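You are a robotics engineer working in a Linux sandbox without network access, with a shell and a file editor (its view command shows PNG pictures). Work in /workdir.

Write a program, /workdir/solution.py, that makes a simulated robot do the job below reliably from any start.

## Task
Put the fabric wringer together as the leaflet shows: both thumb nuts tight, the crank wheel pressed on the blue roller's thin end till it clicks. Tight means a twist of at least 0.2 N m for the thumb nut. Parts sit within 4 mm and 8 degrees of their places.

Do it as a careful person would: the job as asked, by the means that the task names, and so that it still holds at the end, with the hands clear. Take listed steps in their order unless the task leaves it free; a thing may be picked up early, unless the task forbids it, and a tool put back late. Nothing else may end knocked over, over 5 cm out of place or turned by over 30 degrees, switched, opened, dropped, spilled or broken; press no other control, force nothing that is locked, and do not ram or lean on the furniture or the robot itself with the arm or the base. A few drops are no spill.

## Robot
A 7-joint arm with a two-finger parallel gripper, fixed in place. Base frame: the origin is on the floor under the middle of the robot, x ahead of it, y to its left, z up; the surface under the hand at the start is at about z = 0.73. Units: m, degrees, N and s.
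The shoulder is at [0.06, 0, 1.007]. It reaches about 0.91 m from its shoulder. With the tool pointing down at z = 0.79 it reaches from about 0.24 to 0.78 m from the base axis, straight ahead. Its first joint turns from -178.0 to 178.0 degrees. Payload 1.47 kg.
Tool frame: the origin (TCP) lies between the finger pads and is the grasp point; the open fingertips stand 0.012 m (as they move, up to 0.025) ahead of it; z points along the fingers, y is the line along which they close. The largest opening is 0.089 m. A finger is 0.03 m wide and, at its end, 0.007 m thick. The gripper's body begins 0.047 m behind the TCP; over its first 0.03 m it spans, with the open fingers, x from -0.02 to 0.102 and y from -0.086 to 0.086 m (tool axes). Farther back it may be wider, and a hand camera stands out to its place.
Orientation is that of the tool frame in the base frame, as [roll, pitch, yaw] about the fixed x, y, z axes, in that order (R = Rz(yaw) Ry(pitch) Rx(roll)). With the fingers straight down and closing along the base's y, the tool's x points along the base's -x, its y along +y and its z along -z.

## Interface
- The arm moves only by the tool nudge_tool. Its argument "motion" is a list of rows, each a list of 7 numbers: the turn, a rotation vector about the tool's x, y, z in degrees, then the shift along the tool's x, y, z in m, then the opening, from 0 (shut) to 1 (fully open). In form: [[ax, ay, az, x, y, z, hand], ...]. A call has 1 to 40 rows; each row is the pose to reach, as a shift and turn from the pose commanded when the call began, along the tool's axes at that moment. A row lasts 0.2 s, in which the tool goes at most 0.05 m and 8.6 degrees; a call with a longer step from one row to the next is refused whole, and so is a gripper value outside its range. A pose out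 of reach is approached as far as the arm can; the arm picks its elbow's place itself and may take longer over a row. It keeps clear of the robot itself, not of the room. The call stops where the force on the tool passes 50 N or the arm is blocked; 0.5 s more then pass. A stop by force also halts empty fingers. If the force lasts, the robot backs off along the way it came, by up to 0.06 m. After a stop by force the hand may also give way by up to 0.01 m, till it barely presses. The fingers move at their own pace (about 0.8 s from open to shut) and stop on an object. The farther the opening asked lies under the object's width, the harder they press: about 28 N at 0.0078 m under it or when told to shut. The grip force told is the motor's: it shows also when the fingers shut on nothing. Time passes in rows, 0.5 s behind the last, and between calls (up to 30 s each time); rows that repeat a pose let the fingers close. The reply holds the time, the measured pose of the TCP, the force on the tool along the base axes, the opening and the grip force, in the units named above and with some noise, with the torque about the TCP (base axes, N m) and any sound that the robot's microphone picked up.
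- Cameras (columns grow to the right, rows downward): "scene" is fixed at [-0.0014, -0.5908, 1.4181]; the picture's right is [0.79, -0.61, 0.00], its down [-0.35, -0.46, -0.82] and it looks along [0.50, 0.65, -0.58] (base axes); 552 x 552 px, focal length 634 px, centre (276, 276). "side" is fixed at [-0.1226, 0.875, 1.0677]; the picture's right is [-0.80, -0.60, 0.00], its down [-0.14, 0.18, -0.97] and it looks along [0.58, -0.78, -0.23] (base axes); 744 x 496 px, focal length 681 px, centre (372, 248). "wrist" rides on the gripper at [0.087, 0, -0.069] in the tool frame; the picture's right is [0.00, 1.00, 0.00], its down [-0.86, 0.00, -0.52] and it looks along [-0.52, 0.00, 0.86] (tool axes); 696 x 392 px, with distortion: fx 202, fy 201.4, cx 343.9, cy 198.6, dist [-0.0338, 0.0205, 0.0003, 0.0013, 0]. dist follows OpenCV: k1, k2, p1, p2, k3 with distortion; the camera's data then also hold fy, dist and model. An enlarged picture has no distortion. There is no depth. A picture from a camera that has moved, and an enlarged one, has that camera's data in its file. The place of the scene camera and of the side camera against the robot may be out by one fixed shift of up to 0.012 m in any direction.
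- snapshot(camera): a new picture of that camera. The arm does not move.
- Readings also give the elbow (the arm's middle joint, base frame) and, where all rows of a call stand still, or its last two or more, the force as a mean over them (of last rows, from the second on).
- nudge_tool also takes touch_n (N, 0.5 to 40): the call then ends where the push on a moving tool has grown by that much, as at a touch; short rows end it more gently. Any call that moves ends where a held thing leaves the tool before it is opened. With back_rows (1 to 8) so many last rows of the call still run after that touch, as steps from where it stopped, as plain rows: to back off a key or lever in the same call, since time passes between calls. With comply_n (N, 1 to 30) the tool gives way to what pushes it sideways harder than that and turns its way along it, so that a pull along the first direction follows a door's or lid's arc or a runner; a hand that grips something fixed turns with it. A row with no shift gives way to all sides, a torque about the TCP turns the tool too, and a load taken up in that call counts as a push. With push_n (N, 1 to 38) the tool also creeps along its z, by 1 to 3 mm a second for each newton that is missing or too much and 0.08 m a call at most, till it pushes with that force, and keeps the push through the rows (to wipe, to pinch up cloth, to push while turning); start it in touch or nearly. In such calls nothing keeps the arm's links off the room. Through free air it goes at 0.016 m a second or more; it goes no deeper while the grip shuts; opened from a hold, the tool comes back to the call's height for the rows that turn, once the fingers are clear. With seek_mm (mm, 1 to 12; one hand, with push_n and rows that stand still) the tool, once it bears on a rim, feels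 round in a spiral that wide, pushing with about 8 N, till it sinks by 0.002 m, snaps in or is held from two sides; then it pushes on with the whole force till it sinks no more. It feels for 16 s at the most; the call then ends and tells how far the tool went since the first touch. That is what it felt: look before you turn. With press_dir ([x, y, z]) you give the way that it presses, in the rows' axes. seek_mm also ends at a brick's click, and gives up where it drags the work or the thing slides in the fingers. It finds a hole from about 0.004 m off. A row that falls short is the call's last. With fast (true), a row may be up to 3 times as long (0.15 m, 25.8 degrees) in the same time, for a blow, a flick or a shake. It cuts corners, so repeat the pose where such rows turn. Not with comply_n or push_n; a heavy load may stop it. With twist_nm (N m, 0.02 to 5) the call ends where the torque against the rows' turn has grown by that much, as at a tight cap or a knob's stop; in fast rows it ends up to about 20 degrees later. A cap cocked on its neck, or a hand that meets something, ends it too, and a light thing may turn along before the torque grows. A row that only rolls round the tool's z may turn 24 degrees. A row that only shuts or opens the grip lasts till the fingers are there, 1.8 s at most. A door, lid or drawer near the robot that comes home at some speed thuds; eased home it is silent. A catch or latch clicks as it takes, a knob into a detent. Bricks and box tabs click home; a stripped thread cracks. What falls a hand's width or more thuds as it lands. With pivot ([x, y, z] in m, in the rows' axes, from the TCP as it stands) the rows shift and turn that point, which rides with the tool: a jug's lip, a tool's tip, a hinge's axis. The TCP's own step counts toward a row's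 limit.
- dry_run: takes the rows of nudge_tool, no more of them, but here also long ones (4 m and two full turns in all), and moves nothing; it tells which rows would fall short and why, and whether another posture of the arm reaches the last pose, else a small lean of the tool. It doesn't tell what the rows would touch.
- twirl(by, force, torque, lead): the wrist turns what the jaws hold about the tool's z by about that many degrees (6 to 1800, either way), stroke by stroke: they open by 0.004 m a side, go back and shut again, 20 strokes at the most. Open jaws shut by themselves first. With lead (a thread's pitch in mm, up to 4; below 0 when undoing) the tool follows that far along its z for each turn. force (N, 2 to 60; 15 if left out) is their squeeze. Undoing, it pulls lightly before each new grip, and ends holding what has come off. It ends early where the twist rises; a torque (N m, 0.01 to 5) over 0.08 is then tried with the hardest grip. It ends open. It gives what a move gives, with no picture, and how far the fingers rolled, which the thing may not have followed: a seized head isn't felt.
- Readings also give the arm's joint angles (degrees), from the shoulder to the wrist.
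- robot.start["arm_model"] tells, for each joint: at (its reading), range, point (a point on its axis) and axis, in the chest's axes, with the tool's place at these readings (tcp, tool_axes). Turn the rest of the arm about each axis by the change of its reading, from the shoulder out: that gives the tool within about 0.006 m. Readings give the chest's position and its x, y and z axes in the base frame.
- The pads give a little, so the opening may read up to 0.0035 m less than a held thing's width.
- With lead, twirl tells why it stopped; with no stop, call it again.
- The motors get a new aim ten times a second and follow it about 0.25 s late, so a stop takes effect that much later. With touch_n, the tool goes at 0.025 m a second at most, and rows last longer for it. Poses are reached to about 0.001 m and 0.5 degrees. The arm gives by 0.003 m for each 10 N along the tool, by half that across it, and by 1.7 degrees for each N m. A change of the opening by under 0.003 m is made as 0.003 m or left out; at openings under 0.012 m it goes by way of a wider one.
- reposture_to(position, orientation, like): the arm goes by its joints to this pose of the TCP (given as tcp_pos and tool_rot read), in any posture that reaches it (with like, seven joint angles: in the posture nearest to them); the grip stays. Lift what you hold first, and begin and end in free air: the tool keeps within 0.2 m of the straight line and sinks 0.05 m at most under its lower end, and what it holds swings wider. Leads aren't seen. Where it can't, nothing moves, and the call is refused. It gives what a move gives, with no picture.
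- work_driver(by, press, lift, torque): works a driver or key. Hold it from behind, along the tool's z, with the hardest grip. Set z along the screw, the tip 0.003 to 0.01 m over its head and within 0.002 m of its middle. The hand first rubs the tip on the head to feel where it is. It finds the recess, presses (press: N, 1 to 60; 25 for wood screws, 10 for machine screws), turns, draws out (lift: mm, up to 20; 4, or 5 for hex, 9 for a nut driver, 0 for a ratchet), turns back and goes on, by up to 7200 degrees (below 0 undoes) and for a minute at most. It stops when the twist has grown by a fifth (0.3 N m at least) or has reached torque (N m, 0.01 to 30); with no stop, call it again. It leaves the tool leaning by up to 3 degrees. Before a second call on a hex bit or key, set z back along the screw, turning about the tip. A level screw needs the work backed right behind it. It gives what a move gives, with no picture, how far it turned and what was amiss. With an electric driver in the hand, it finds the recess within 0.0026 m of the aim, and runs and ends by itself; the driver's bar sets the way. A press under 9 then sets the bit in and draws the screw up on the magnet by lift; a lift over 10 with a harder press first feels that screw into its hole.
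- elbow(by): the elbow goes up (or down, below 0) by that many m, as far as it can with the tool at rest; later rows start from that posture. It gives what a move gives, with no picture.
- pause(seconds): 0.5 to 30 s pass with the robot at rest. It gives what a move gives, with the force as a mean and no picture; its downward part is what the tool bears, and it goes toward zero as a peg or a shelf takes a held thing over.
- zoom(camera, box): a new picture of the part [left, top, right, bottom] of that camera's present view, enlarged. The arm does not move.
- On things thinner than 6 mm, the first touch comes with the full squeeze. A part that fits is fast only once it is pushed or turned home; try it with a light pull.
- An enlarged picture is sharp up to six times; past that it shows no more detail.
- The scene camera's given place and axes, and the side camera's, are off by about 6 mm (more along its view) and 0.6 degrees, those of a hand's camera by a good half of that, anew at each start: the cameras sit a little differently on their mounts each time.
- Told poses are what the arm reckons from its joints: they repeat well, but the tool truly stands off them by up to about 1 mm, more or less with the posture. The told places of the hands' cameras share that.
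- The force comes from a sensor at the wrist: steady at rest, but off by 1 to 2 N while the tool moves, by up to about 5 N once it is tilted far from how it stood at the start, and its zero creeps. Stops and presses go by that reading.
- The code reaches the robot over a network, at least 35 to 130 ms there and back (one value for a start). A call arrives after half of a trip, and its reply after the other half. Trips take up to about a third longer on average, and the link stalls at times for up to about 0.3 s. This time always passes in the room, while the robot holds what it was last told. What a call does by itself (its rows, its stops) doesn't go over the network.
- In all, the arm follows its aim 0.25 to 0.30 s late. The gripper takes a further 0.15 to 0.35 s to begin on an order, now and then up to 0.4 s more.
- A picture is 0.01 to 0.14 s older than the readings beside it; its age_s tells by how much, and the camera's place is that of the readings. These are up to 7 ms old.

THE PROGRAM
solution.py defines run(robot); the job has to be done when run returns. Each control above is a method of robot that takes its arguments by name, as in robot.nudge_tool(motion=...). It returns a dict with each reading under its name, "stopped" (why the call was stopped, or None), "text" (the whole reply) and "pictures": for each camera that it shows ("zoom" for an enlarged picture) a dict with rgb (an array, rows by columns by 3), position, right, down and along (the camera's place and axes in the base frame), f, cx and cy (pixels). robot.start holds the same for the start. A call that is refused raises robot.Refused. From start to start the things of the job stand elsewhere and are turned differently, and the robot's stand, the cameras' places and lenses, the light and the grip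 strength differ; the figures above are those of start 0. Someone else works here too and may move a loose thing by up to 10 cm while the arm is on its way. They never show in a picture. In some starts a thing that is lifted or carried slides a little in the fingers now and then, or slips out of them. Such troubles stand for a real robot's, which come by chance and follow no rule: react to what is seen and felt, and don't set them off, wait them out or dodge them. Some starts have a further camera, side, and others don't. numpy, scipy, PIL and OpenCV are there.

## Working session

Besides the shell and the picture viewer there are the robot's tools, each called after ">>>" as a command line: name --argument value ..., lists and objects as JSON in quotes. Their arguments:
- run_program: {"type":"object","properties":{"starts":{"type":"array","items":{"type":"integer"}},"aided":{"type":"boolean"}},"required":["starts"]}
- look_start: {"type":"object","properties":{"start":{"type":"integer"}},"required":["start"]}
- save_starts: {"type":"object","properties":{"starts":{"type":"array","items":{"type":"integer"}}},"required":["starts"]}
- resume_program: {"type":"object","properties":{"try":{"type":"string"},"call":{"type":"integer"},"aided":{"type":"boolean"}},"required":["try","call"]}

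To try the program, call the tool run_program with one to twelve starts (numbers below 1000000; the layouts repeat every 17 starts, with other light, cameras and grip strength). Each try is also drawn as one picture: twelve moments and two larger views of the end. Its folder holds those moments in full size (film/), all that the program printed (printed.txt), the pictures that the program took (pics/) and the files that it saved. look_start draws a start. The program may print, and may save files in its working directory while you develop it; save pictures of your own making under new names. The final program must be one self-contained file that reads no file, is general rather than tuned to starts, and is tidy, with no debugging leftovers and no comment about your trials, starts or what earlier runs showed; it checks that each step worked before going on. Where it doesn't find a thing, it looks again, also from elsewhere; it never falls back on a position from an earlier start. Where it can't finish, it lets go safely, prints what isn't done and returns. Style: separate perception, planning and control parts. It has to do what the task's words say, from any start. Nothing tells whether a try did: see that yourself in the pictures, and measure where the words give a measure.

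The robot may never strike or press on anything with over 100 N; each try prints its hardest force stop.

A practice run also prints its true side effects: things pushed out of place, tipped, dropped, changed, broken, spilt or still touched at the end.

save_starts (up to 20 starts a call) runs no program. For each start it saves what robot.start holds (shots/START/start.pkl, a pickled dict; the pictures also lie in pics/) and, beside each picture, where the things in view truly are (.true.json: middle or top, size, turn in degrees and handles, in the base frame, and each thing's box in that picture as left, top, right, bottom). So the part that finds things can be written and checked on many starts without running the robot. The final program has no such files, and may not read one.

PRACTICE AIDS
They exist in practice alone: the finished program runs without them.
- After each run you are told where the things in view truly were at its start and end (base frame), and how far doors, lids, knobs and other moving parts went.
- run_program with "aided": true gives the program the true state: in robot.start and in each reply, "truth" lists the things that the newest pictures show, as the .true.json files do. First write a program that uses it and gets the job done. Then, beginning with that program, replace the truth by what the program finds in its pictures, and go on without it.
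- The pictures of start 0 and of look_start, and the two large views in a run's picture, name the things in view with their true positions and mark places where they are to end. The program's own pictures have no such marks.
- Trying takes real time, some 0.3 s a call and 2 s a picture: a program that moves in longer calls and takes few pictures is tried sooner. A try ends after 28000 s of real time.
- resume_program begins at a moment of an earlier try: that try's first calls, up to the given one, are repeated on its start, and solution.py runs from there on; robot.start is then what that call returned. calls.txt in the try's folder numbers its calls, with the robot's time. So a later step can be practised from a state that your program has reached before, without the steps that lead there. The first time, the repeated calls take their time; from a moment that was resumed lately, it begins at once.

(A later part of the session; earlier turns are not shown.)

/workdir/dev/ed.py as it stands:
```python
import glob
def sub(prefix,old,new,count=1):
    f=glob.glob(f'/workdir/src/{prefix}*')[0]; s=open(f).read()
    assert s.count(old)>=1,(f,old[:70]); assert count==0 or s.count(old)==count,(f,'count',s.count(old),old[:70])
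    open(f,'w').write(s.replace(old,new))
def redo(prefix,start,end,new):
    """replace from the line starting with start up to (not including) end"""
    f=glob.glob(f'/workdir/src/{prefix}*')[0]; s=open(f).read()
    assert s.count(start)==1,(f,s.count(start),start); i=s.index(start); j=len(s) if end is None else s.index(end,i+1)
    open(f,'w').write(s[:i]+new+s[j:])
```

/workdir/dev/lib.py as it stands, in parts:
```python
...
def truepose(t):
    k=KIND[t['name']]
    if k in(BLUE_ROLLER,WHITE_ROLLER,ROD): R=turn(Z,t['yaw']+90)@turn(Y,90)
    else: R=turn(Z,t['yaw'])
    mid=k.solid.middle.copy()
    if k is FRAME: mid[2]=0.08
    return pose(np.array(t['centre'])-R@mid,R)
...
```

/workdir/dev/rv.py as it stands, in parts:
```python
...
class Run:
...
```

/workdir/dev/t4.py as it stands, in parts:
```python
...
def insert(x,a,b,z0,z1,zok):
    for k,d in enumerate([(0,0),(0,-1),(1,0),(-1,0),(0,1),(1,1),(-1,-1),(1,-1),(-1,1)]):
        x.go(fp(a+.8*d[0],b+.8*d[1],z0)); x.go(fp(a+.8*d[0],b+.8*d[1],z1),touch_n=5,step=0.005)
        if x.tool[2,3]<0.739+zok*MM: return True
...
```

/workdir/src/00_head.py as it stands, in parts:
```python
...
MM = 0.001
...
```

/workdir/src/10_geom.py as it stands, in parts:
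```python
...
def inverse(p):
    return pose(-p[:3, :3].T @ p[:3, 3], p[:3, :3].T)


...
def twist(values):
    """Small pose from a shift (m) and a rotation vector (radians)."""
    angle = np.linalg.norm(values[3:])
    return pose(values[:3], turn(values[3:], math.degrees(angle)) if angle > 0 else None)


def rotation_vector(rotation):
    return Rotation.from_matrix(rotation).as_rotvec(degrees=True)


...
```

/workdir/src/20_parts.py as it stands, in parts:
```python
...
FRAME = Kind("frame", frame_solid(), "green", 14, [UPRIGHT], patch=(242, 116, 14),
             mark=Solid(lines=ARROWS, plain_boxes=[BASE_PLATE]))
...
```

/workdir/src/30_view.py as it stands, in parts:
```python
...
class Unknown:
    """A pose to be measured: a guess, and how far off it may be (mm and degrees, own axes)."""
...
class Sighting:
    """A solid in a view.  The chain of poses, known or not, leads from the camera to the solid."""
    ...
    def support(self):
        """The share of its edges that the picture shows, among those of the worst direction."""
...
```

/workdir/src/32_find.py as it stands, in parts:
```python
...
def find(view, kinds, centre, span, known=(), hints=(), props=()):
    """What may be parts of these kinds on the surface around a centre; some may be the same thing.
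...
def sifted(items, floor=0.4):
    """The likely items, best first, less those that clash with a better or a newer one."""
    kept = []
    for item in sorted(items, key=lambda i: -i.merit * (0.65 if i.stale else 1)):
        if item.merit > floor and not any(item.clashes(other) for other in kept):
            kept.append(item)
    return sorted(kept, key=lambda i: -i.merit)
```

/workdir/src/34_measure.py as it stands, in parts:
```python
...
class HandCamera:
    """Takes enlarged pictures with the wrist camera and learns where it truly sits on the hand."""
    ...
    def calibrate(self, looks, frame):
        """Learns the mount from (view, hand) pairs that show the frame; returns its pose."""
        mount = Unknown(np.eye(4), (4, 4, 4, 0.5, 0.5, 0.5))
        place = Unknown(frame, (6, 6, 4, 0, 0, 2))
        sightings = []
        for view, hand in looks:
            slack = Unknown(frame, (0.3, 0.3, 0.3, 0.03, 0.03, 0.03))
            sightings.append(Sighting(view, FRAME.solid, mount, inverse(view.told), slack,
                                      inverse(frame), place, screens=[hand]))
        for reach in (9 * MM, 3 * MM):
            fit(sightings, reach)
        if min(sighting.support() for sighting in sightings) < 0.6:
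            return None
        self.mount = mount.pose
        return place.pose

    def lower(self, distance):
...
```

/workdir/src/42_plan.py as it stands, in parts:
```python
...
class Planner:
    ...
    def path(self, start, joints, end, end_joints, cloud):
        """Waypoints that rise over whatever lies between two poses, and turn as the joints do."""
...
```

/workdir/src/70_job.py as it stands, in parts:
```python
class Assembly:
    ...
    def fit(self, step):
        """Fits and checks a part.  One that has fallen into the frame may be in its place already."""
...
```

View /workdir/dev/m.png

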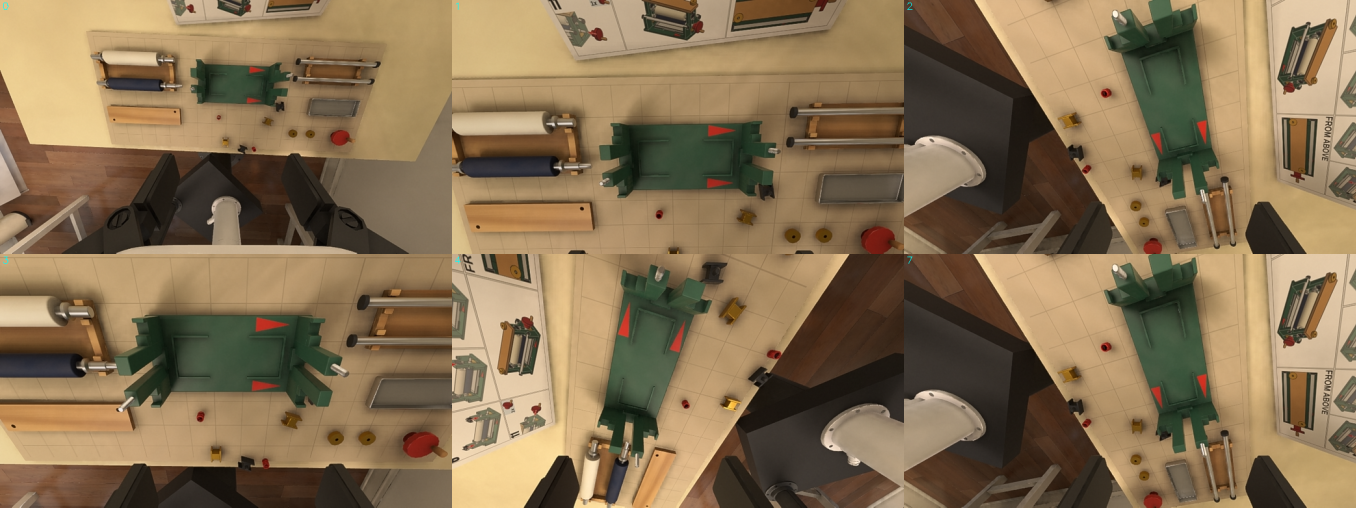

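```bash
cd /workdir && cat > dev/c2.py <<'X'
exec(open('/workdir/dev/rv.py').read())
R=Run('037_start60'); tr=truepose([t for t in R.V[3]['truth'] if t['name']=='wringer frame'][0])
def d(a,b): m=inverse(a)@b; return f'{m[:3,3]*1e3}{rotation_vector(m[:3,:3])}'
for k in range(5):
    v=R.view(5*k+1); c=tr[:3,3]*(1,1,0)+.73*Z
    f=sifted(find(v,[FRAME],c,.5,[R.hand(5*k+1)]))[0]; print('near',round(f.merit,2),d(tr,f.pose)); frame=f.pose
    looks=[(R.view(i),R.hand(i)) for i in range(5*k+2,5*k+5)]
    mount = Unknown(np.eye(4), (4, 4, 4, 0.5, 0.5, 0.5)); place = Unknown(frame, (6, 6, 4, 0, 0, 2)); S=[]
    for view, hand in looks:
        slack = Unknown(frame, (0.3, 0.3, 0.3, 0.03, 0.03, 0.03))
        S.append(Sighting(view, FRAME.solid, mount, inverse(view.told), slack, inverse(frame), place, screens=[hand]))
    for reach in (9,3,9,3):
        fit(S,reach*MM); print('  ',reach,[round(s.support(),2) for s in S],d(np.eye(4),mount.pose),d(tr,place.pose))
X
python dev/c2.py; grep -h " calib\| touch " runs/03*/log.txt | cut -d' ' -f3- | grep touch | cut -c1-50 | tr '\n' ';'
```

```text
near 0.81 [6.02 3.24 6.3 ][ 0.    0.   -0.15]
   9 [0.37, 0.87, 0.35] [ 2.58 -2.79 -1.04][0.02 0.24 0.08] [2.04 1.95 5.7 ][ 0.    0.   -0.16]
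   3 [0.9, 0.86, 0.31] [ 2.82 -3.73 -1.64][0.02 0.27 0.07] [0.99 1.3  5.77][ 0.    0.   -0.16]
   9 [0.9, 0.87, 0.87] [ 4.06 -4.03 -1.82][0.01 0.25 0.06] [0.41 0.29 5.79][ 0.    0.   -0.16]
   3 [0.9, 0.87, 0.87] [ 4.05 -4.03 -1.82][0.01 0.25 0.06] [0.41 0.29 5.79][ 0.    0.   -0.16]
near 0.82 [6.4  3.2  6.05][ 0.    0.   -0.15]
   9 [0.47, 0.86, 0.34] [ 2.91 -3.   -1.36][0.06 0.22 0.05] [1.67 1.73 5.65][ 0.    0.   -0.19]
   3 [0.89, 0.86, 0.31] [ 2.96 -3.66 -1.71][0.05 0.25 0.06] [1.05 1.35 5.77][ 0.    0.   -0.18]
   9 [0.89, 0.87, 0.86] [ 4.14 -3.93 -1.98][0.04 0.24 0.05] [0.47 0.34 5.65][ 0.    0.   -0.17]
   3 [0.89, 0.87, 0.86] [ 4.15 -3.92 -1.98][0.04 0.24 0.05] [0.47 0.34 5.65][ 0.    0.   -0.17]
near 0.82 [5.98 3.13 6.5 ][ 0.    0.   -0.16]
   9 [0.46, 0.9, 0.36] [ 3.06 -2.72 -1.05][0.09 0.22 0.05] [1.5  1.99 5.93][ 0.    0.   -0.17]
   3 [0.89, 0.9, 0.34] [ 2.93 -3.39 -1.52][0.08 0.28 0.08] [0.8  1.55 5.99][ 0.    0.   -0.15]
   9 [0.89, 0.9, 0.88] [ 4.16 -3.78 -1.71][0.06 0.27 0.07] [0.22 0.51 6.01][ 0.    0.   -0.15]
   3 [0.89, 0.9, 0.87] [ 4.16 -3.78 -1.71][0.06 0.26 0.07] [0.22 0.51 6.01][ 0.    0.   -0.15]
near 0.83 [5.93 3.36 6.4 ][ 0.    0.   -0.17]
   9 [0.39, 0.87, 0.35] [ 2.82 -2.87 -1.12][0.02 0.23 0.07] [1.87 1.87 5.83][ 0.    0.   -0.17]
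   3 [0.91, 0.87, 0.3] [ 3.11 -3.7  -1.66][0.03 0.25 0.08] [0.86 1.21 5.91][ 0.    0.   -0.15]
   9 [0.91, 0.87, 0.86] [ 4.18 -4.   -1.85][0.02 0.25 0.05] [0.33 0.27 5.9 ][ 0.    0.   -0.17]
   3 [0.91, 0.87, 0.86] [ 4.19 -3.99 -1.85][0.02 0.25 0.05] [0.33 0.27 5.91][ 0.    0.   -0.17]
near 0.82 [6.16 3.32 6.41][ 0.    0.   -0.15]
   9 [0.49, 0.89, 0.33] [ 2.89 -3.02 -1.13][0.04 0.2  0.05] [1.7  1.7  5.86][ 0.    0.   -0.16]
   3 [0.9, 0.89, 0.86] [ 4.04 -3.9  -1.75][0.03 0.23 0.05] [0.49 0.3  5.89][ 0.    0.   -0.15]
   9 [0.9, 0.89, 0.86] [ 4.04 -3.9  -1.75][0.03 0.23 0.05] [0.49 0.3  5.89][ 0.    0.   -0.15]
   3 [0.9, 0.89, 0.86] [ 4.04 -3.9  -1.75][0.03 0.23 0.05] [0.49 0.3  5.89][ 0.    0.   -0.15]
touch [ 0.1 -2.3 -0.5][-0.4 -0.1 -0. ] [473.4 441.;touch [-2.4  1.6 12.4][ 0.1 -0.   0. ] [464.5 312.;touch [ 0.4 -2.3  3.8][-0.2  0.3  0.2] [609.1  75.;touch [-2.9  0.4 -2.2][-0.2  0.3  0.2] [ 402.6 -30;touch [-2.3 -1.2  4.1][-0.2  0.   0.1] [498.6 101.;touch [-2.1 -1.1  3.1][0.  0.2 0.1] [493.2 342.4 7;touch [ 1.4 -0.7  0.4][-0.1  0.1 -0. ] [487.3 -30.;touch [ 1.3 -1.1 -2.9][-0.2  0.2  0.1] [ 543.5 -15;touch [-2.9  0.7 -2.3][-0.1  0.4  0.3] [ 402.6 -30;touch [-0.7 -0.4 -1.9][-0.1 -0.   0. ] [420.7 354.;touch [ 3.2 -1.3 -0.8][-0.4  0.1 -0. ] [436.6 466.;touch [-5.2 -2.9 -0.8][-0.4 -0.2 -0. ] [484.2 431.;touch [-1.5 -1.9 -2.1][-0.2  0.1  0.1] [422.  481.;touch [ 1.  -1.7  5.5][ 0.1 -0.2 -0.1] [476.5 430.;touch [-1.9  2.7  7.1][-0.4  0.3  0.2] [638.5  22.;touch [ 0.6 -0.6 -0.6][-0.2  0.   0. ] [438.1 408.;touch [ 0.3 -0.7 -1.3][-0.2  0.2  0.1] [401.6 500.;touch [-3.4 -1.1 -2.3][-0.   0.2  0.1] [438.4 463.;touch [ 1.3 -3.1 -1.2][ 0.2  0.  -0. ] [436.5 465.;touch [-1.3 -4.3  7.3][-0.6  0.2  0.1] [483.6 430.;touch [ 0.7 -0.3 -3.5][ 0.4 -0.2 -0.1] [421.6 482.;touch [-1.1 -3.9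 -0.5][-0.2 -0.  -0. ] [477.3 431.;touch [-2.4 -3.  -7.2][-0.2 -0.2 -0.1] [438.1 408.;touch [-0.7  1.3  1.8][-0.2 -0.1 -0.1] [401.  500.;touch [-3.3 -0.6  0.3][-0.  -0.   0.1] [498.9 102.;touch [ 1.5 -1.8  3.9][-0.4  0.2  0.1] [487.1 -30.;touch [-3.2 -2.6 -2. ][0.1 0.2 0.2] [ 542.2 -153.9;touch [ 4.  -1.1 -6.4][0.  0.2 0. ] [421.6 354.9 7;touch [-2.   3.2  0.7][-0.2 -0.1 -0. ] [637.4  20.;
```

```bash
cd /workdir && cat > /tmp/e.py <<'X'
import sys; sys.path.insert(0,'/workdir/dev')
from ed import *
sub('34','''        for reach in (9 * MM, 3 * MM):
            fit(sightings, reach)
        if min(sighting.support() for sighting in sightings) < 0.6:
            return None
        self.mount = mount.pose
        return place.pose
''','''        for reach in (12, 9, 15, 9):
            for span in (reach, reach, 3):
                fit(sightings, span * MM)
            if min(sighting.support() for sighting in sightings) > 0.6:
                self.mount = mount.pose
                return place.pose
        return None
''')
X
python /tmp/e.py; cat > dev/c3.py <<'X'
exec(open('/workdir/dev/rv.py').read())
rng=np.random.default_rng(int(sys.argv[1]))
for name in sys.argv[2:]:
    R=Run(name); tr=truepose([t for t in R.V[3]['truth'] if t['name']=='wringer frame'][0]); out=[]
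    k=[i for i,z in enumerate(R.V) if z['by']=='calibrate'][0]
    for n in range(8):
        E=twist(np.r_[rng.normal(0,3.5e-3,3),rng.normal(0,.005,3)])
        def view(i): v=R.view(i); v.told=v.told@E; v.eye=v.told; return v
        f=sifted(find(view(k-1),[FRAME],tr[:3,3]*(1,1,0)+.73*Z,.5,[R.hand(k-1)]))
        if not f: out.append('nonear'); continue
        C=HandCamera.__new__(HandCamera); t=time.time(); p=C.calibrate([(view(i),R.hand(i)) for i in range(k,k+3)],f[0].pose)
        out.append('FAIL' if p is None else f'{np.hypot(*(p-tr)[:2,3])*1e3:.1f}/{time.time()-t:.0f}s')
    print(name,*out,flush=True)
X
export OMP_NUM_THREADS=1; python dev/c3.py 1 037_start60 037_start51 037_start56 & python dev/c3.py 2 037_start60 037_start57 037_start62; wait
```

```text
037_start60 0.5/1s 0.5/1s 0.5/1s 0.5/1s 0.5/1s 0.5/1s 0.5/1s 0.5/1s
037_start60 0.5/1s 0.5/1s 0.5/1s 0.5/1s 0.5/1s FAIL 0.5/1s 0.5/1s
037_start57 0.8/1s 0.8/1s 0.8/1s 0.8/1s 0.8/1s 0.8/1s 0.8/1s 0.8/1s
037_start51 0.7/1s 0.7/1s 0.7/1s 0.7/1s 0.7/1s 0.7/1s 0.7/1s 0.7/1s
037_start62 0.9/1s 0.9/1s 0.9/1s 0.9/1s 0.9/1s 0.9/1s 0.9/1s 0.9/1s
037_start56 0.8/1s 0.9/1s 0.8/1s 0.8/1s FAIL 0.9/1s 0.9/1s 0.8/1s
```

```bash
cd /workdir && awk '$1>=60' runs/037_start51/log.txt | grep -v "locate\|  frame\| load" | cut -c1-190 | sed 's/  */ /g' | sed -n 5,75p
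```

```text
70 128s feel False from [-0. -0.1 0.1] at [-108.4 -97.8 30.6] off [-0.3 0.3 -0.1] F [0.3 0.2 0.1] T [-2. 3. 0.] w 0.0372
75 134s DROP bearing [-33.9 -5.4 59.1]
77 136s SETBACK the part left the fingers ['fit', 'put_in', '_line_up']
77 136s STEP bearing 2
86 148s fitted bearing 0.0 None pic16:0.00/0.00 pic17:0.00/0.00 pic18:0.00/0.04 true[ -7.1 139.2 -10.2] tilt0
117 204s survey wheel94 bar90 spring89 nut88 spring87 block87 nut86 roller84 bearing81 block79 roller74 rod66 rod64
117 204s SETBACK it isn't in its place ['fit', 'check']
117 204s STEP bearing 3
123 216s confirm bearing pic30 [1.1 0.8 0.2][-0.4 1. 0.5] up 1.0 z 0.0 true[ 0.2 -0.7 -0.2] tilt0
123 216s pick bearing cost 2.8 tilt 0 0 drop 64 open 28 [-16. -39. 37. 168. 31. 50. -28.]
127 222s feel False from [0.1 0.1 0.5] at [ 27.2 -201.1 27.3] off [-0.2 -0. -0.5] F [-0. 0. -0.1] T [0. 2. 1.] w 0.0285
130 224s ! nudge_tool stopped in row 4: the held thing left the tool; the commanded pose is now the measured one
130 224s SETBACK the part left the fingers ['fit', 'put_in', 'fetch', 'take', 'move', 'move', 'follow', '_halt']
130 224s STEP bearing 4
161 280s survey wheel94 bar90 nut90 spring89 nut88 spring88 block86 roller84 bearing83 block80 roller74 rod66 rod64
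167 289s in wringer bearing83[ 28.6 -200.5 9. ]true[-1.3 0.5 0.2] tilt0 bearing80[-34.3 -6.4 27.2]true[-0.3 -0. -1.1] tilt0
173 298s confirm bearing pic45 [1.1 0.7 0.3][-1.1 0.8 0.1] up 1.0 z 0.0 true[-0. -0.3 -0.2] tilt0
173 298s pick bearing cost 2.8 tilt 0 0 drop 64 open 28 [-15. -39. 36. 167. 29. 50. -27.]
177 303s feel False from [ 0.6 -0.4 0.1] at [ 28.3 -202.4 27.4] off [ 0.5 -0.5 -0.4] F [-0. 0.1 -0. ] T [ 1. 0. -1.] w 0.0279
188 315s feel True from [ 0. -0.2 0. ] at [105.3 0.9 158.9] off [ 0.1 -0.2 7.6] F [-0.4 0. 0.7] T [3. 3. 0.] w 0.0211
189 317s push 6 0 at [105.3 -0.7 155.2] F [-1.4 0.3 2.8] T [-2. 2. 0.] turn [0. 0. 0.] w 0.0211
190 318s push 9 0 at [105.2 -0.6 140.9] F [ 2.2 -0.1 -3.5] T [ 0. -4. 1.] turn [-0. 0. -0.1] w 0.0211
190 318s ease True 96.7 [ 0. -1.6 86.2]
191 320s feel False from [0. 0. 0.] at [104.9 -0.7 118.2] off [-0.3 -0.1 -0.5] F [ 0. -0.1 -0.2] T [-3. 5. 0.] w 0.0211
191 320s ease True 64.0 [-0.3 -1.7 63.5]
197 326s fitted bearing 0.93 None pic49:0.93/0.92 true[-1. -0.8 -0.3] tilt0
197 326s STEP bearing 1
197 326s inspect bearing
203 333s confirm bearing pic51 [-0.4 -0.4 -0.6][-0.9 0.7 0. ] up 1.0 z 17.3 true[-0.7 -0. -0.5] tilt0
207 362s feel False from [-0.2 -0.1 -0.2] at [-34.4 -5.6 66.9] off [-0.2 0.3 -0.9] F [ 0.1 -0.3 -0. ] T [ 2. 2. -1.] w 0.0
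208 364s feel True from [-0.2 0.3 -0.9] at [-33.5 -4.9 59.4] off [ 0.7 1. 17.6] F [-0.4 0.4 0.5] T [-5. -2. 2.] w 0.0
210 367s feel False from [0.3 0.6 1.1] at [ 4.7 -5.5 59.2] off [-1.1 0.5 0.9] F [-0.1 1.2 0.7] T [ 3. -1. 0.] w 0.0
211 368s drag bearing [ -0. -40. 0.]
211 368s inspect bearing
217 374s confirm bearing pic53 [-5.8 5.8 0. ][ 0. -0. 0.1] up 1.0 z 17.3 true[ 0.3 -0.9 -0.5] tilt0
221 401s feel False from [ 0.3 0. -0.2] at [ 3.8 -6.5 67.7] off [-0.1 -0.5 -0.1] F [-0.1 0.1 0.2] T [ 2. -4. 0.] w 0.0
222 403s feel True from [-0.1 -0.5 -0.1] at [ 3.8 -6.2 59.4] off [-0.1 -0.2 17.6] F [-0.1 0.1 0.4] T [-1. -1. 0.] w 0.0
224 406s feel False from [-0.1 -0.1 1. ] at [-35.2 -5.8 59.2] off [0.9 0.1 0.9] F [ 0.9 -0.7 0.3] T [-5. 1. 1.] w 0.0
225 408s drag bearing [ 0. 40. 0.]
225 408s inspect bearing
231 414s confirm bearing pic55 [ 6.3 -7.2 0. ][-0. 0. -0.3] up 1.0 z 17.3 true[-0.3 -0.4 -0.5] tilt0
235 442s feel False from [-0.5 0.1 -0.4] at [-35.8 -5.7 67.5] off [-0.2 -0.4 -0.3] F [-0.1 -0.1 -0.1] T [ 1. -2. 0.] w 0.0
236 443s feel True from [-0.2 -0.4 -0.3] at [-35.6 -4.8 59.6] off [ 0. 0.5 17.8] F [-0.3 0. 1. ] T [-4. 2. 1.] w 0.0
238 446s feel False from [-0.1 0.9 1.2] at [ 4.4 -4.9 59.4] off [0. 0.5 1.1] F [0.8 0. 0.7] T [ 2. -1. 0.] w 0.0
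239 448s drag bearing [ -0. -40. 0.]
239 448s inspect bearing
245 453s confirm bearing pic57 [-7. 7. -0.][ 0. -0. -0.] up 1.0 z 17.3 true[-0.3 -0.5 -0.5] tilt0
249 480s feel False from [-0.5 0.1 0.4] at [ 3.8 -5.1 67.6] off [-0.5 0.3 -0.2] F [0. 0. 0.1] T [ 0. -1. 0.] w 0.0
250 482s feel True from [-0.5 0.3 -0.2] at [ 5.4 -4.9 59.2] off [ 1.1 0.5 17.4] F [-0.4 -0.4 0.9] T [4. 1. 1.] w 0.0
252 485s feel False from [0.6 0.2 1. ] at [-35.5 -5.7 59.4] off [ 0.2 -0.4 1.3] F [-1.6 -0.5 2.2] T [-3. 5. -2.] w 0.0
253 487s drag bearing [ 0. 40. 0.]
253 487s inspect bearing
259 492s confirm bearing pic59 [ 8.4 -7.1 0. ][-0. 0. -0.1] up 1.0 z 17.3 true[-0.4 -0.4 -0.5] tilt0
263 520s feel False from [ 0. 0.1 -0.2] at [-36.6 -6.4 67.7] off [ 0. -0.2 -0.1] F [0.3 0.1 0.1] T [-3. 5. -1.] w 0.0
264 521s feel True from [ 0. -0.2 -0.1] at [-37.2 -5.3 59.5] off [-0.6 0.9 17.7] F [-0.3 -0.3 0.4] T [ 4. -2. 0.] w 0.0
266 525s feel False from [0.2 0.2 1.1] at [ 3. -6. 59.3] off [-0.4 0.3 1. ] F [-0.6 1.1 1.5] T [ 4. -1. 1.] w 0.0
267 526s drag bearing [ -0. -40. 0.]
267 526s SETBACK it doesn't come to lie so that it can be fitted ['fit', 'put_in', 'fetch']
267 526s STEP bearing 2
267 526s inspect bearing
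273 531s confirm bearing pic61 [-7.9 5.7 -0. ][-0. -0. 0.2] up 1.0 z 17.3 true[-0.9 -0.8 -0.5] tilt0
277 558s feel False from [ 0. 0.4 -0.3] at [ 2.4 -5. 67.7] off [-0.6 -0.2 -0.1] F [0.1 0.1 0.1] T [-3. 1. 0.] w 0.0
278 560s feel True from [-0.6 -0.2 -0.1] at [ 3.2 -4.3 59.2] off [ 0.2 0.5 17.4] F [-0.4 -0.2 0.6] T [0. 1. 0.] w 0.0
280 563s feel False from [0.2 0.7 1. ] at [-36.9 -4.6 59.4] off [0.1 0.1 1.3] F [-0.2 -0.9 0.7] T [ 0. -5. -1.] w 0.0
281 565s drag bearing [ 0. 40. 0.]
281 565s inspect bearing
287 570s confirm bearing pic63 [ 7.1 -7.2 0. ][ 0. -0. 0.] up 1.0 z 17.3 true[ 0.1 0. -0.5] tilt0
292 605s feel False from [-0.4 0.7 0. ] at [-36.8 -4.6 67.2] off [ 0.4 0.1 -0.6] F [-0. 0. -0.2] T [-1. 0. 2.] w 0.0
293 607s feel True from [ 0.4 0.1 -0.6] at [-37.3 -4.3 59.5] off [-0.1 0.4 17.7] F [-0.1 0.1 0.9] T [ 0. -1. -2.] w 0.0
295 610s feel False from [-0.1 0.7 0.9] at [ 3.1 -4.6 59.5] off [0.3 0.2 1. ] F [ 0.6 -0.2 -0.5] T [1. 3. 0.] w 0.0
296 611s drag bearing [ -0. -40. 0.]
```

```bash
cd /workdir && grep -A7 "DROP pressure" runs/037_start57/log.txt | cut -c1-200| sed 's/  */ /g'; grep -h "fitted pressure" runs/03[357]*/log.txt | cut -d' ' -f6-9 | tr '\n' ';' | cut -c1-1500; echo; grep -B8 -A2 "stopped short" runs/037_start56/log.txt | cut -c1-220| sed 's/  */ /g'; grep "in wringer\|locate None" runs/037_start56/log.txt | cut -c1-200 | sed 's/  */ /g'| tail -14
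```

```text
430 711s DROP pressure block [ -0.3 44.2 120.4]
432 714s SETBACK the part left the fingers ['fit', 'put_in', '_line_up']
432 714s STEP pressure block 2
435 716s frame pic108 0.87 0.34 [0.2 0.1 0.2][ 0. 0. -0.]
438 719s frame pic109 0.74 0.31 [0.7 0. 0.5][ 0. 0. -0.]
441 724s frame pic110 0.93 0.3 [-0.6 0.2 -0.8][0. 0. 0.]
441 724s fitted pressure block 0.27 None pic108:0.20/0.21 pic109:0.27/0.25 pic110:0.11/0.08 true[-116.8 -29.9 -94.7] tilt0
471 780s survey bar94 nut92 wheel91 spring89 block88 spring85 nut84 rod62 rod55 block44
block 0.87 None pic42:0.87/0.87;block 0.76 None pic53:0.76/0.76;block 0.82 None pic42:0.82/0.80;block 0.79 None pic48:0.79/0.77;block 0.88 None pic42:0.88/0.90;block 0.76 None pic48:0.76/0.78;block 0.82 None pic48:0.82/0.74;block 0.7 None pic54:0.70/0.69;block 0.85 None pic50:0.85/0.80;block 0.78 None pic62:0.78/0.76;block 0.82 None pic48:0.82/0.67;block 0.66 None pic59:0.66/0.64;block 0.9 None pic47:0.90/0.72;block 0.76 None pic53:0.76/0.70;block 0.9 None pic42:0.90/0.83;block 0.76 None pic48:0.76/0.78;block 0.82 None pic42:0.82/0.74;block 0.81 None pic48:0.81/0.70;block 0.89 None pic48:0.89/0.87;block 0.62 None pic54:0.62/0.68;block 0.78 None pic45:0.78/0.81;block 0.74 None pic51:0.74/0.74;block 0.91 None pic42:0.91/0.91;block 0.76 None pic48:0.76/0.68;block 0.81 None pic62:0.81/0.79;block 0.68 None pic68:0.68/0.66;block 0.25 None pic89:0.25/0.26;block 0.73 None pic109:0.73/0.70;block 0.27 None pic108:0.20/0.21;block 0.64 None pic126:0.64/0.64;block 0.21 None pic108:0.08/0.07;block 0.74 None pic117:0.74/0.60;block 0.78 None pic129:0.78/0.80;

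400 682s fitted pressure block 0.25 None pic89:0.25/0.26 pic90:0.11/0.09 pic91:0.07/0.06 true[ 156.3 99. -106.4] tilt122
431 739s survey bar95 wheel93 spring90 nut90 block88 nut85 spring77 rod64 rod62 block46
431 739s SETBACK it isn't in its place ['fit', 'check']
431 739s STEP pressure block 3
437 748s locate None
437 748s SETBACK it isn't where it was seen ['fit', 'put_in', 'fetch', 'take', 'approach', 'confirm']
437 748s STEP pressure block 4
439 756s ! nudge_tool stopped in row 25: the arm was blocked (arm near the robot's body); the commanded pose is now the measured one
439 756s SETBACK the arm stopped short ['fit', 'put_in', 'fetch', 'take', 'approach', 'confirm', 'travel', 'move', 'move']
439 756s STEP pressure block 5
446 768s locate ('pressure block', 0.95)
550 930s in wringer block42[ 538.2 -250.9 10.9]true[250.5 433.3 96.4] tilt4
556 935s locate None
593 998s in wringer block48[-188.8 -248.9 10.1]true[ 250.1 -293.7 97.2] tilt4
599 1003s locate None
636 1067s in wringer block42[ 37.8 -247.3 10.5]true[248. -67.1 96.8] tilt4
642 1073s locate None
679 1138s in wringer block43[ 71.8 -247.1 11.8]true[247.7 -33.1 95.5] tilt4
685 1146s locate None
722 1210s in wringer block41[ 403.4 -258.5 13.2]true[258.4 298.6 94. ] tilt4
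728 1219s locate None
765 1284s in wringer block44[ 621.4 -253. 13.5]true[252.4 516.5 93.8] tilt4
771 1295s locate None
808 1360s in wringer block44[ 265.1 -254.7 13.1]true[254.9 160.2 94.2] tilt4
814 1368s locate None
```

```bash
cd /workdir; ls; wc -l src/*; cat dev/build.sh; cat src/70_job.py
```

```text
dev
pics
runs
shots
solution.py
src
start0
    20 src/00_head.py
   229 src/10_geom.py
   151 src/20_parts.py
   242 src/30_view.py
   203 src/32_find.py
   217 src/34_measure.py
    85 src/40_kin.py
   524 src/42_plan.py
   158 src/50_arm.py
   138 src/52_move.py
   269 src/60_scout.py
   354 src/70_job.py
  2590 total
cd /workdir; if [ "$1" = clean ]; then cat src/*.py > solution.py; else cat src/*.py dev/debug.py $1 > solution.py; fi; python -m py_compile solution.py && rm -rf __pycache__


class Assembly:
    """Fits the parts one by one, checks each, and tries again after a setback."""

    TRIES = 8
    OFFSETS = np.array([(0, 0), (0, 0), (0, 1), (0, -1), (1, 0), (-1, 0)]) * 2 * MM
    ASIDE = 0.085  # a wide part hides the frame from the hand camera unless it is held this far off
    THREAD, PITCH, TIGHT = 6 * MM, 1 * MM, 0.35
    PAN_FLOOR = 4 * MM

    def __init__(self, robot):
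        self.arm = Arm(robot)
        self.bench = Bench(TABLE_HEIGHT)
        camera = HandCamera(robot, self.arm.tool)
        self.planner = Planner(Kinematics(robot.start), self.bench, camera.told[:3, 3])
        self.hand = Hand(self.arm, self.planner)
        self.scout = Scout(self.hand, camera)
        self.plan, self.hold, self.origin = None, None, None
        self.aims, self.attempt, self.frame_checked, self.fallen_in = [], 0, False, False
        self.home = None

    def persist(self, name, action):
        """Does a thing, anew after each setback, till it works or has failed too often."""
        for self.attempt in range(1, self.TRIES + 1):
            try:
                if self.attempt > 1:
                    self.hand.rise()
                return action()
            except Setback as setback:
                print(f"{name}: {setback}")
                self.take_note(setback)
        raise Setback("given up")

    def take_note(self, setback):
        """Notes that the hand has lost its part, or else the pose at which it has failed."""
        load = self.hand.load
        if load and (isinstance(setback, Dropped) or self.arm.width < load.kind.across / 2):
            self.fallen_in = self.bench.in_frame(Item(load.kind, self.arm.tool @ load.pose))
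            self.hand.load = None
        else:
            self.planner.spurned += self.aims
        self.aims = []

    def get_ready(self):
        self.scout.calibrate(self.scout.find_frame())
        self.scout.touch_base()
        self.scout.survey(LONG_KINDS + SMALL_KINDS, least=3)
        self.bench.note_layout()

    # Taking and setting down

    def approach(self, item, plan):
        """Hovers over a part and looks.  Returns whether the plan still suits what it sees."""
        self.arm.opening = plan.opening
        outlook = self.hand.free_pose(hovering(plan.pick))
        if item.kind in SMALL_KINDS and self.planner.hidden(item, outlook):
            outlook = [*self.scout.vantages(item), outlook][0]
        before = item.pose
        self.scout.confirm(item, outlook)
        distance, angle = gap_between(before, item.pose)
        plan.pick = item.pose @ inverse(before) @ plan.pick
        return distance < 8 * MM and angle < 7 and self.planner.suits(item, plan)

    def take(self, item, planning):
        """Picks a part up as a planning function says.  Returns whether there was a way."""
        for _ in range(4):
            plan = planning(item)
            if plan is None:
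                return False
            self.aims = [plan.pick]
            if self.approach(item, plan):
                self.plan = plan
                if self.origin is None or not self.bench.in_frame(item):
                    self.origin = plan.pick @ inverse(plan.grip.pose)
                self.hand.grip(item, plan)
                self.hold = Hold(self.hand.load, *self.scout.look_at_load())
                self.hand.load = self.hold.load
                if self.hold.looks[1].merit < 0.4 and self.attempt <= 3:
                    self.bench.loose.append(item)
                    self.hand.let_go()
                    raise Setback("it doesn't lie in the fingers as it should")
                self.hand.move(shifted(self.arm.aim, 0.02 * Z), stride=0.007)
                return True
        raise Setback("the part doesn't keep still")

    def set_down(self, goal):
        """Puts the part that is in the fingers down at a pose on the mat."""
        self.hand.travel(self.hand.free_pose(shifted(goal @ inverse(self.hand.load.pose), 0.04 * Z)))
        self.hand.load, _ = self.hold.review(*self.scout.look_at_load())
        tool = goal @ inverse(self.hand.load.pose)
        self.hand.move(shifted(tool, (self.arm.aim[2, 3] - tool[2, 3]) * Z))
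        if not self.arm.feel(shifted(tool, 0.012 * Z), 4):
            self.arm.feel(shifted(tool, -6 * MM * Z), 3, 0.002)
        self.bench.loose.append(Item(self.hand.load.kind, goal))
        self.hand.let_go()

    def fetch(self, step):
        """Gets a part for the step into the fingers, held so that it can go into its place."""
        kind = step.kind
        for _ in range(5):
            if not any(item.kind is kind for item in self.bench.loose):
                self.scout.search(kind)
            items = [item for item in self.bench.loose if item.kind is kind]
            if not items:
                raise Setback("it is nowhere to be seen")
            plans = {item: self.planner.plan_fitting(item, step) for item in items}
            item = min(items, key=lambda i: cost_of(plans[i]) - i.merit)
            if kind is WHEEL and (stance := self.planner.plan_turning(item, step)) is not None:
                self.home = self.bench.frame if self.home is None else self.home
                self.turn_wringer(stance)
                continue
            if not plans[item] and not item.seen_closely:
                self.scout.inspect(item)
            if self.take(item, lambda i: self.planner.plan_fitting(i, step)):
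                return
            if kind in SMALL_KINDS and self.take(item, self.planner.plan_shifting):
                self.plan.shifting = True
                self.set_down(self.plan.goal)
            elif dragging := self.planner.plan_dragging(item):
                self.aims = [dragging[0]]
                self.hand.drag(item, *dragging)
            else:
                self.scout.doubt(item)
                raise Setback("the hand can't get at it")
        raise Setback("it doesn't come to lie so that it can be fitted")

    # Fitting

    def tool_at(self, step, seat, rise):
        """The tool pose that holds the part that far out from its seat."""
        return self.bench.frame @ shifted(seat, rise * step.way) @ inverse(self.hand.load.pose)

    def rise_of(self, step, seat):
        """How far out from its seat the part in the fingers is."""
        where = inverse(self.bench.frame) @ self.arm.tool @ self.hand.load.pose
        return (where[:3, 3] - seat[:3, 3]) @ step.way

    def watch_load(self, points=()):
        """Takes a picture of the load and the points.  A part that has slid is put back."""
        view, *holding = self.scout.look_at_load(points)
        self.hand.load, slid = self.hold.review(view, *holding)
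        if slid and self.attempt <= 3:
            self.aims = []
            self.set_down(self.origin)
            raise Setback("it has slid in the fingers")
        return view

    def sight(self, step, seat):
        """Measures the frame and the part in the fingers in one picture."""
        view = self.watch_load(Item(step.kind, self.bench.frame @ seat).surroundings(0.05))
        if not self.scout.track_frame(view) and not self.frame_checked:
            self.aims = []
            self.set_down(self.origin)
            self.scout.refind_frame()
            self.frame_checked = True
            raise Setback("the frame didn't show where it was")

    def aim_at(self, step, seat):
        """From over the frame: brings the part to just before its entry, with a look or two."""
        load, frame = self.hand.load, self.bench.frame
        start = max(step.entry, self.plan.drop) + 0.012
        near = self.tool_at(step, seat, start)
        lowest = apply(near @ load.pose, load.kind.skin)[:, 2].min()
        lookout = shifted(near, max(0, frame[2, 3] + FRAME.solid.bounds[1, 2] + 0.015 - lowest) * Z)
        if step.kind is WHEEL:
            lookout = self.tool_at(step, seat, start + 0.025)
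        elif step.kind in (BAR, PAN):
            lookout = shifted(lookout, -self.ASIDE * frame[:3, 1] * np.sign(frame[:3, 1] @ frame[:3, 3]))
        self.hand.travel(self.hand.free_pose(lookout))
        self.sight(step, seat)
        near = self.tool_at(step, seat, start)
        over = pose(near[:3, 3] * (1, 1, 0) + self.arm.aim[:3, 3] * Z, self.arm.aim[:3, :3])
        self.hand.move(over, near, stride=0.01)
        if step.kind is BAR:
            self.watch_load()
        elif step.kind is not PAN:
            self.sight(step, seat)

    def line_up(self, step):
        """Chooses the way into its place for the part in the fingers, and aims.  Returns the seat."""
        plan, goals = self.plan, [self.bench.frame @ seat for seat in step.seats]
        _, goal, drop = self.planner.best_put(None, plan.grip, goals, step.drops)
        if goal is None:
            raise Setback("the hand can't get it to its place")
        plan.goal, plan.drop, self.aims = goal, drop, [shifted(goal @ plan.grip.pose, drop * Z)]
        seat = inverse(self.bench.frame) @ goal
        self.aim_at(step, seat)
        return seat

    def lower(self, step, seat, rise, newtons=4):
        """Goes straight on till the part is that far out from its seat, or meets something."""
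        way = self.bench.frame[:3, :3] @ step.way
        target = shifted(self.arm.aim, (rise - self.rise_of(step, seat)) * way)
        self.arm.feel(target, newtons, 0.003)

    def back_off(self, step, seat, rise):
        way = self.bench.frame[:3, :3] @ step.way
        self.hand.move(shifted(self.arm.aim, (rise - self.rise_of(step, seat)) * way), stride=0.005)

    def ease_in(self, step, seat, rise):
        """Takes the part in to a depth, guided by the edges.  Returns whether it got there."""
        self.lower(step, seat, rise)
        for newtons, seek in step.nudges:
            if self.rise_of(step, seat) > rise + step.slack:
                self.arm.push(self.bench.frame[:3, :3] @ -step.way, newtons, seek)
        return self.rise_of(step, seat) < rise + step.slack

    def enter(self, step, seat, stop):
        """Gets the part past its entry and on till it is that far out from its seat."""
        across = np.cross(step.way, Y), Y
        for number, offset in enumerate(self.OFFSETS):
            aimed, start = shifted(seat, offset @ across), max(step.entry, stop) + 5 * MM
            if number:
                self.aim_at(step, seat)
            self.hand.move(self.tool_at(step, aimed, start), stride=0.005)
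            self.arm.true_up()
            stages = sorted({max(step.entry - 8 * MM - step.slack, stop), stop}, reverse=True)
            if all(self.ease_in(step, seat, rise) for rise in stages):
                return
            self.back_off(step, seat, start)
        self.set_down(self.origin)
        self.frame_checked = False
        raise Setback("it doesn't go into its place")

    def bed_pan(self):
        """Rubs the pan round with the fingertips on its floor till it drops between the ribs."""
        for radius in (5 * MM, 8 * MM):
            if not 1.2 * MM < self.scout.feel_floor() - self.PAN_FLOOR < 8 * MM:
                break
            circle = [radius * turn(Z, angle) @ X for angle in range(0, 451, 45)]
            self.arm.rub([*circle, np.zeros(3)], 4)
            self.hand.rise()
        self.hand.rise()

    def tighten(self, seat):
        """Turns the nut that sits on its stud down till it is tight."""
        load, self.hand.load, turned = self.hand.load, None, 0
        self.arm.set_opening(NUT.across + 8 * MM)
        for _ in range(5):
            left = max(0, self.THREAD - turned / 360 * self.PITCH)
            nut = pose(apply(self.bench.frame @ seat, left * Z), turn(Z, heading(self.arm.aim[:3, 0])))
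            self.hand.move(nut @ pose(self.plan.grip.pose[:3, 3], downward(0)))
            rolled, tight = self.arm.twirl(1080, self.PITCH, self.TIGHT)
            turned += rolled
            if tight and turned / 360 * self.PITCH > self.THREAD / 2:
                return
            if tight:
                self.arm.twirl(-turned - 540, -self.PITCH)
                self.arm.set_opening(0)
                self.hand.load = load
                raise Setback("it binds before it is down")
        raise Setback("it doesn't come tight")

    def press_home(self, step, seat):
        """Pushes the wheel along the roller's thin end till it clicks, and evens out the play."""
        for newtons in (4, 5, 5, 5, 5):
            if not self.arm.clicked:
                self.lower(step, seat, -0.016, newtons)
        if not self.arm.clicked:
            self.back_off(step, seat, step.entry + 4 * MM)
            raise Setback("it doesn't click")
        self.back_off(step, seat, 0)

    def check(self, step):
        """Looks whether the part sits in its place; if it is caught on the way, it counts as loose."""
        merit, stray = self.scout.sight_fitted(step)
        if stray:
            self.bench.loose.append(stray)
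            self.scout.inspect(stray)
            seat = self.bench.frame @ step.seats[0]
            distance, angle = gap_between(stray.nearest_likeness(seat), seat)
            if distance > 3 * MM or angle > 7:
                raise Setback("it doesn't sit right")
            self.bench.loose.remove(stray)
        elif merit < 0.45:
            self.scout.survey([step.kind], first=self.bench.frame[:3, 3])
            if merit < 0.25 or not self.bench.lacks(step.kind):
                raise Setback("it isn't in its place")
        self.bench.fitted.append((step.kind, step.seats[0]))
        self.origin, self.frame_checked = None, False

    def put_in(self, step):
        """Brings the part of a step from the table into its place and lets go of it."""
        if self.hand.load and self.attempt % 3 == 0:
            self.set_down(self.origin)
        elif self.hand.load and self.plan.shifting:
            self.set_down(self.plan.goal)
        if not self.hand.load:
            self.fetch(step)
        seat = self.line_up(step)
        if step.kind is WHEEL:
            self.arm.clicked = False
            self.enter(step, seat, step.entry - 8 * MM)
            self.press_home(step, seat)
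        elif step.kind is NUT:
            self.enter(step, seat, self.THREAD)
            self.tighten(seat)
        else:
            self.enter(step, seat, self.plan.drop)
            if self.plan.drop == 0 and step.kind is not PAN:
                self.arm.push(-Z, 5)
        self.hand.let_go()

    def fit(self, step):
        """Fits and checks a part.  One that has fallen into the frame may be in its place already."""
        fallen_in, self.fallen_in = self.fallen_in, False
        if not fallen_in or step.kind in (NUT, WHEEL):
            self.put_in(step)
        if step.kind is PAN:
            self.bed_pan()
        self.check(step)

    def turn_wringer(self, goal):
        """Slides the screwed-up wringer round on the mat by its top bar."""
        self.scout.refind_frame()
        handle = self.planner.wringer_handle(goal)
        self.hand.slide(self.bench.frame @ handle, goal @ handle, BAR.across)
        self.bench.frame = self.bench.on_mat(goal)
        self.scout.refind_frame()

    def turn_back(self):
        """Turns the wringer back as it stood, drawn in by the room that the wheel takes."""
        goal = self.home @ pose(-WHEEL_ROOM * X)
        self.turn_wringer(goal)
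        distance, angle = gap_between(self.bench.frame, self.home)
        if distance > 0.045 or angle > 15:
            raise Setback("it doesn't stand as before")

    def withdraw(self):
        """Sets down what is still in the fingers and takes the hand away."""
        if self.hand.load:
            self.set_down(self.origin)
        self.hand.rise()
        self.hand.travel(self.hand.free_pose(self.hand.aloft(self.arm.aim)))


def run(robot):
    assembly = Assembly(robot)
    try:
        assembly.persist("frame", assembly.get_ready)
        while len(assembly.bench.fitted) < len(LEAFLET):
            step = LEAFLET[len(assembly.bench.fitted)]
            assembly.persist(step.kind.name, functools.partial(assembly.fit, step))
        print("The wringer is assembled.")
    except Setback:
        missing = LEAFLET[len(assembly.bench.fitted):]
        print("Not fitted:", ", ".join(step.kind.name for step in missing))
    try:
        if assembly.home is not None and not assembly.hand.load:
            assembly.persist("wringer", assembly.turn_back)
        assembly.withdraw()
    except Setback as setback:
        print(f"Withdrawing: {setback}")
```

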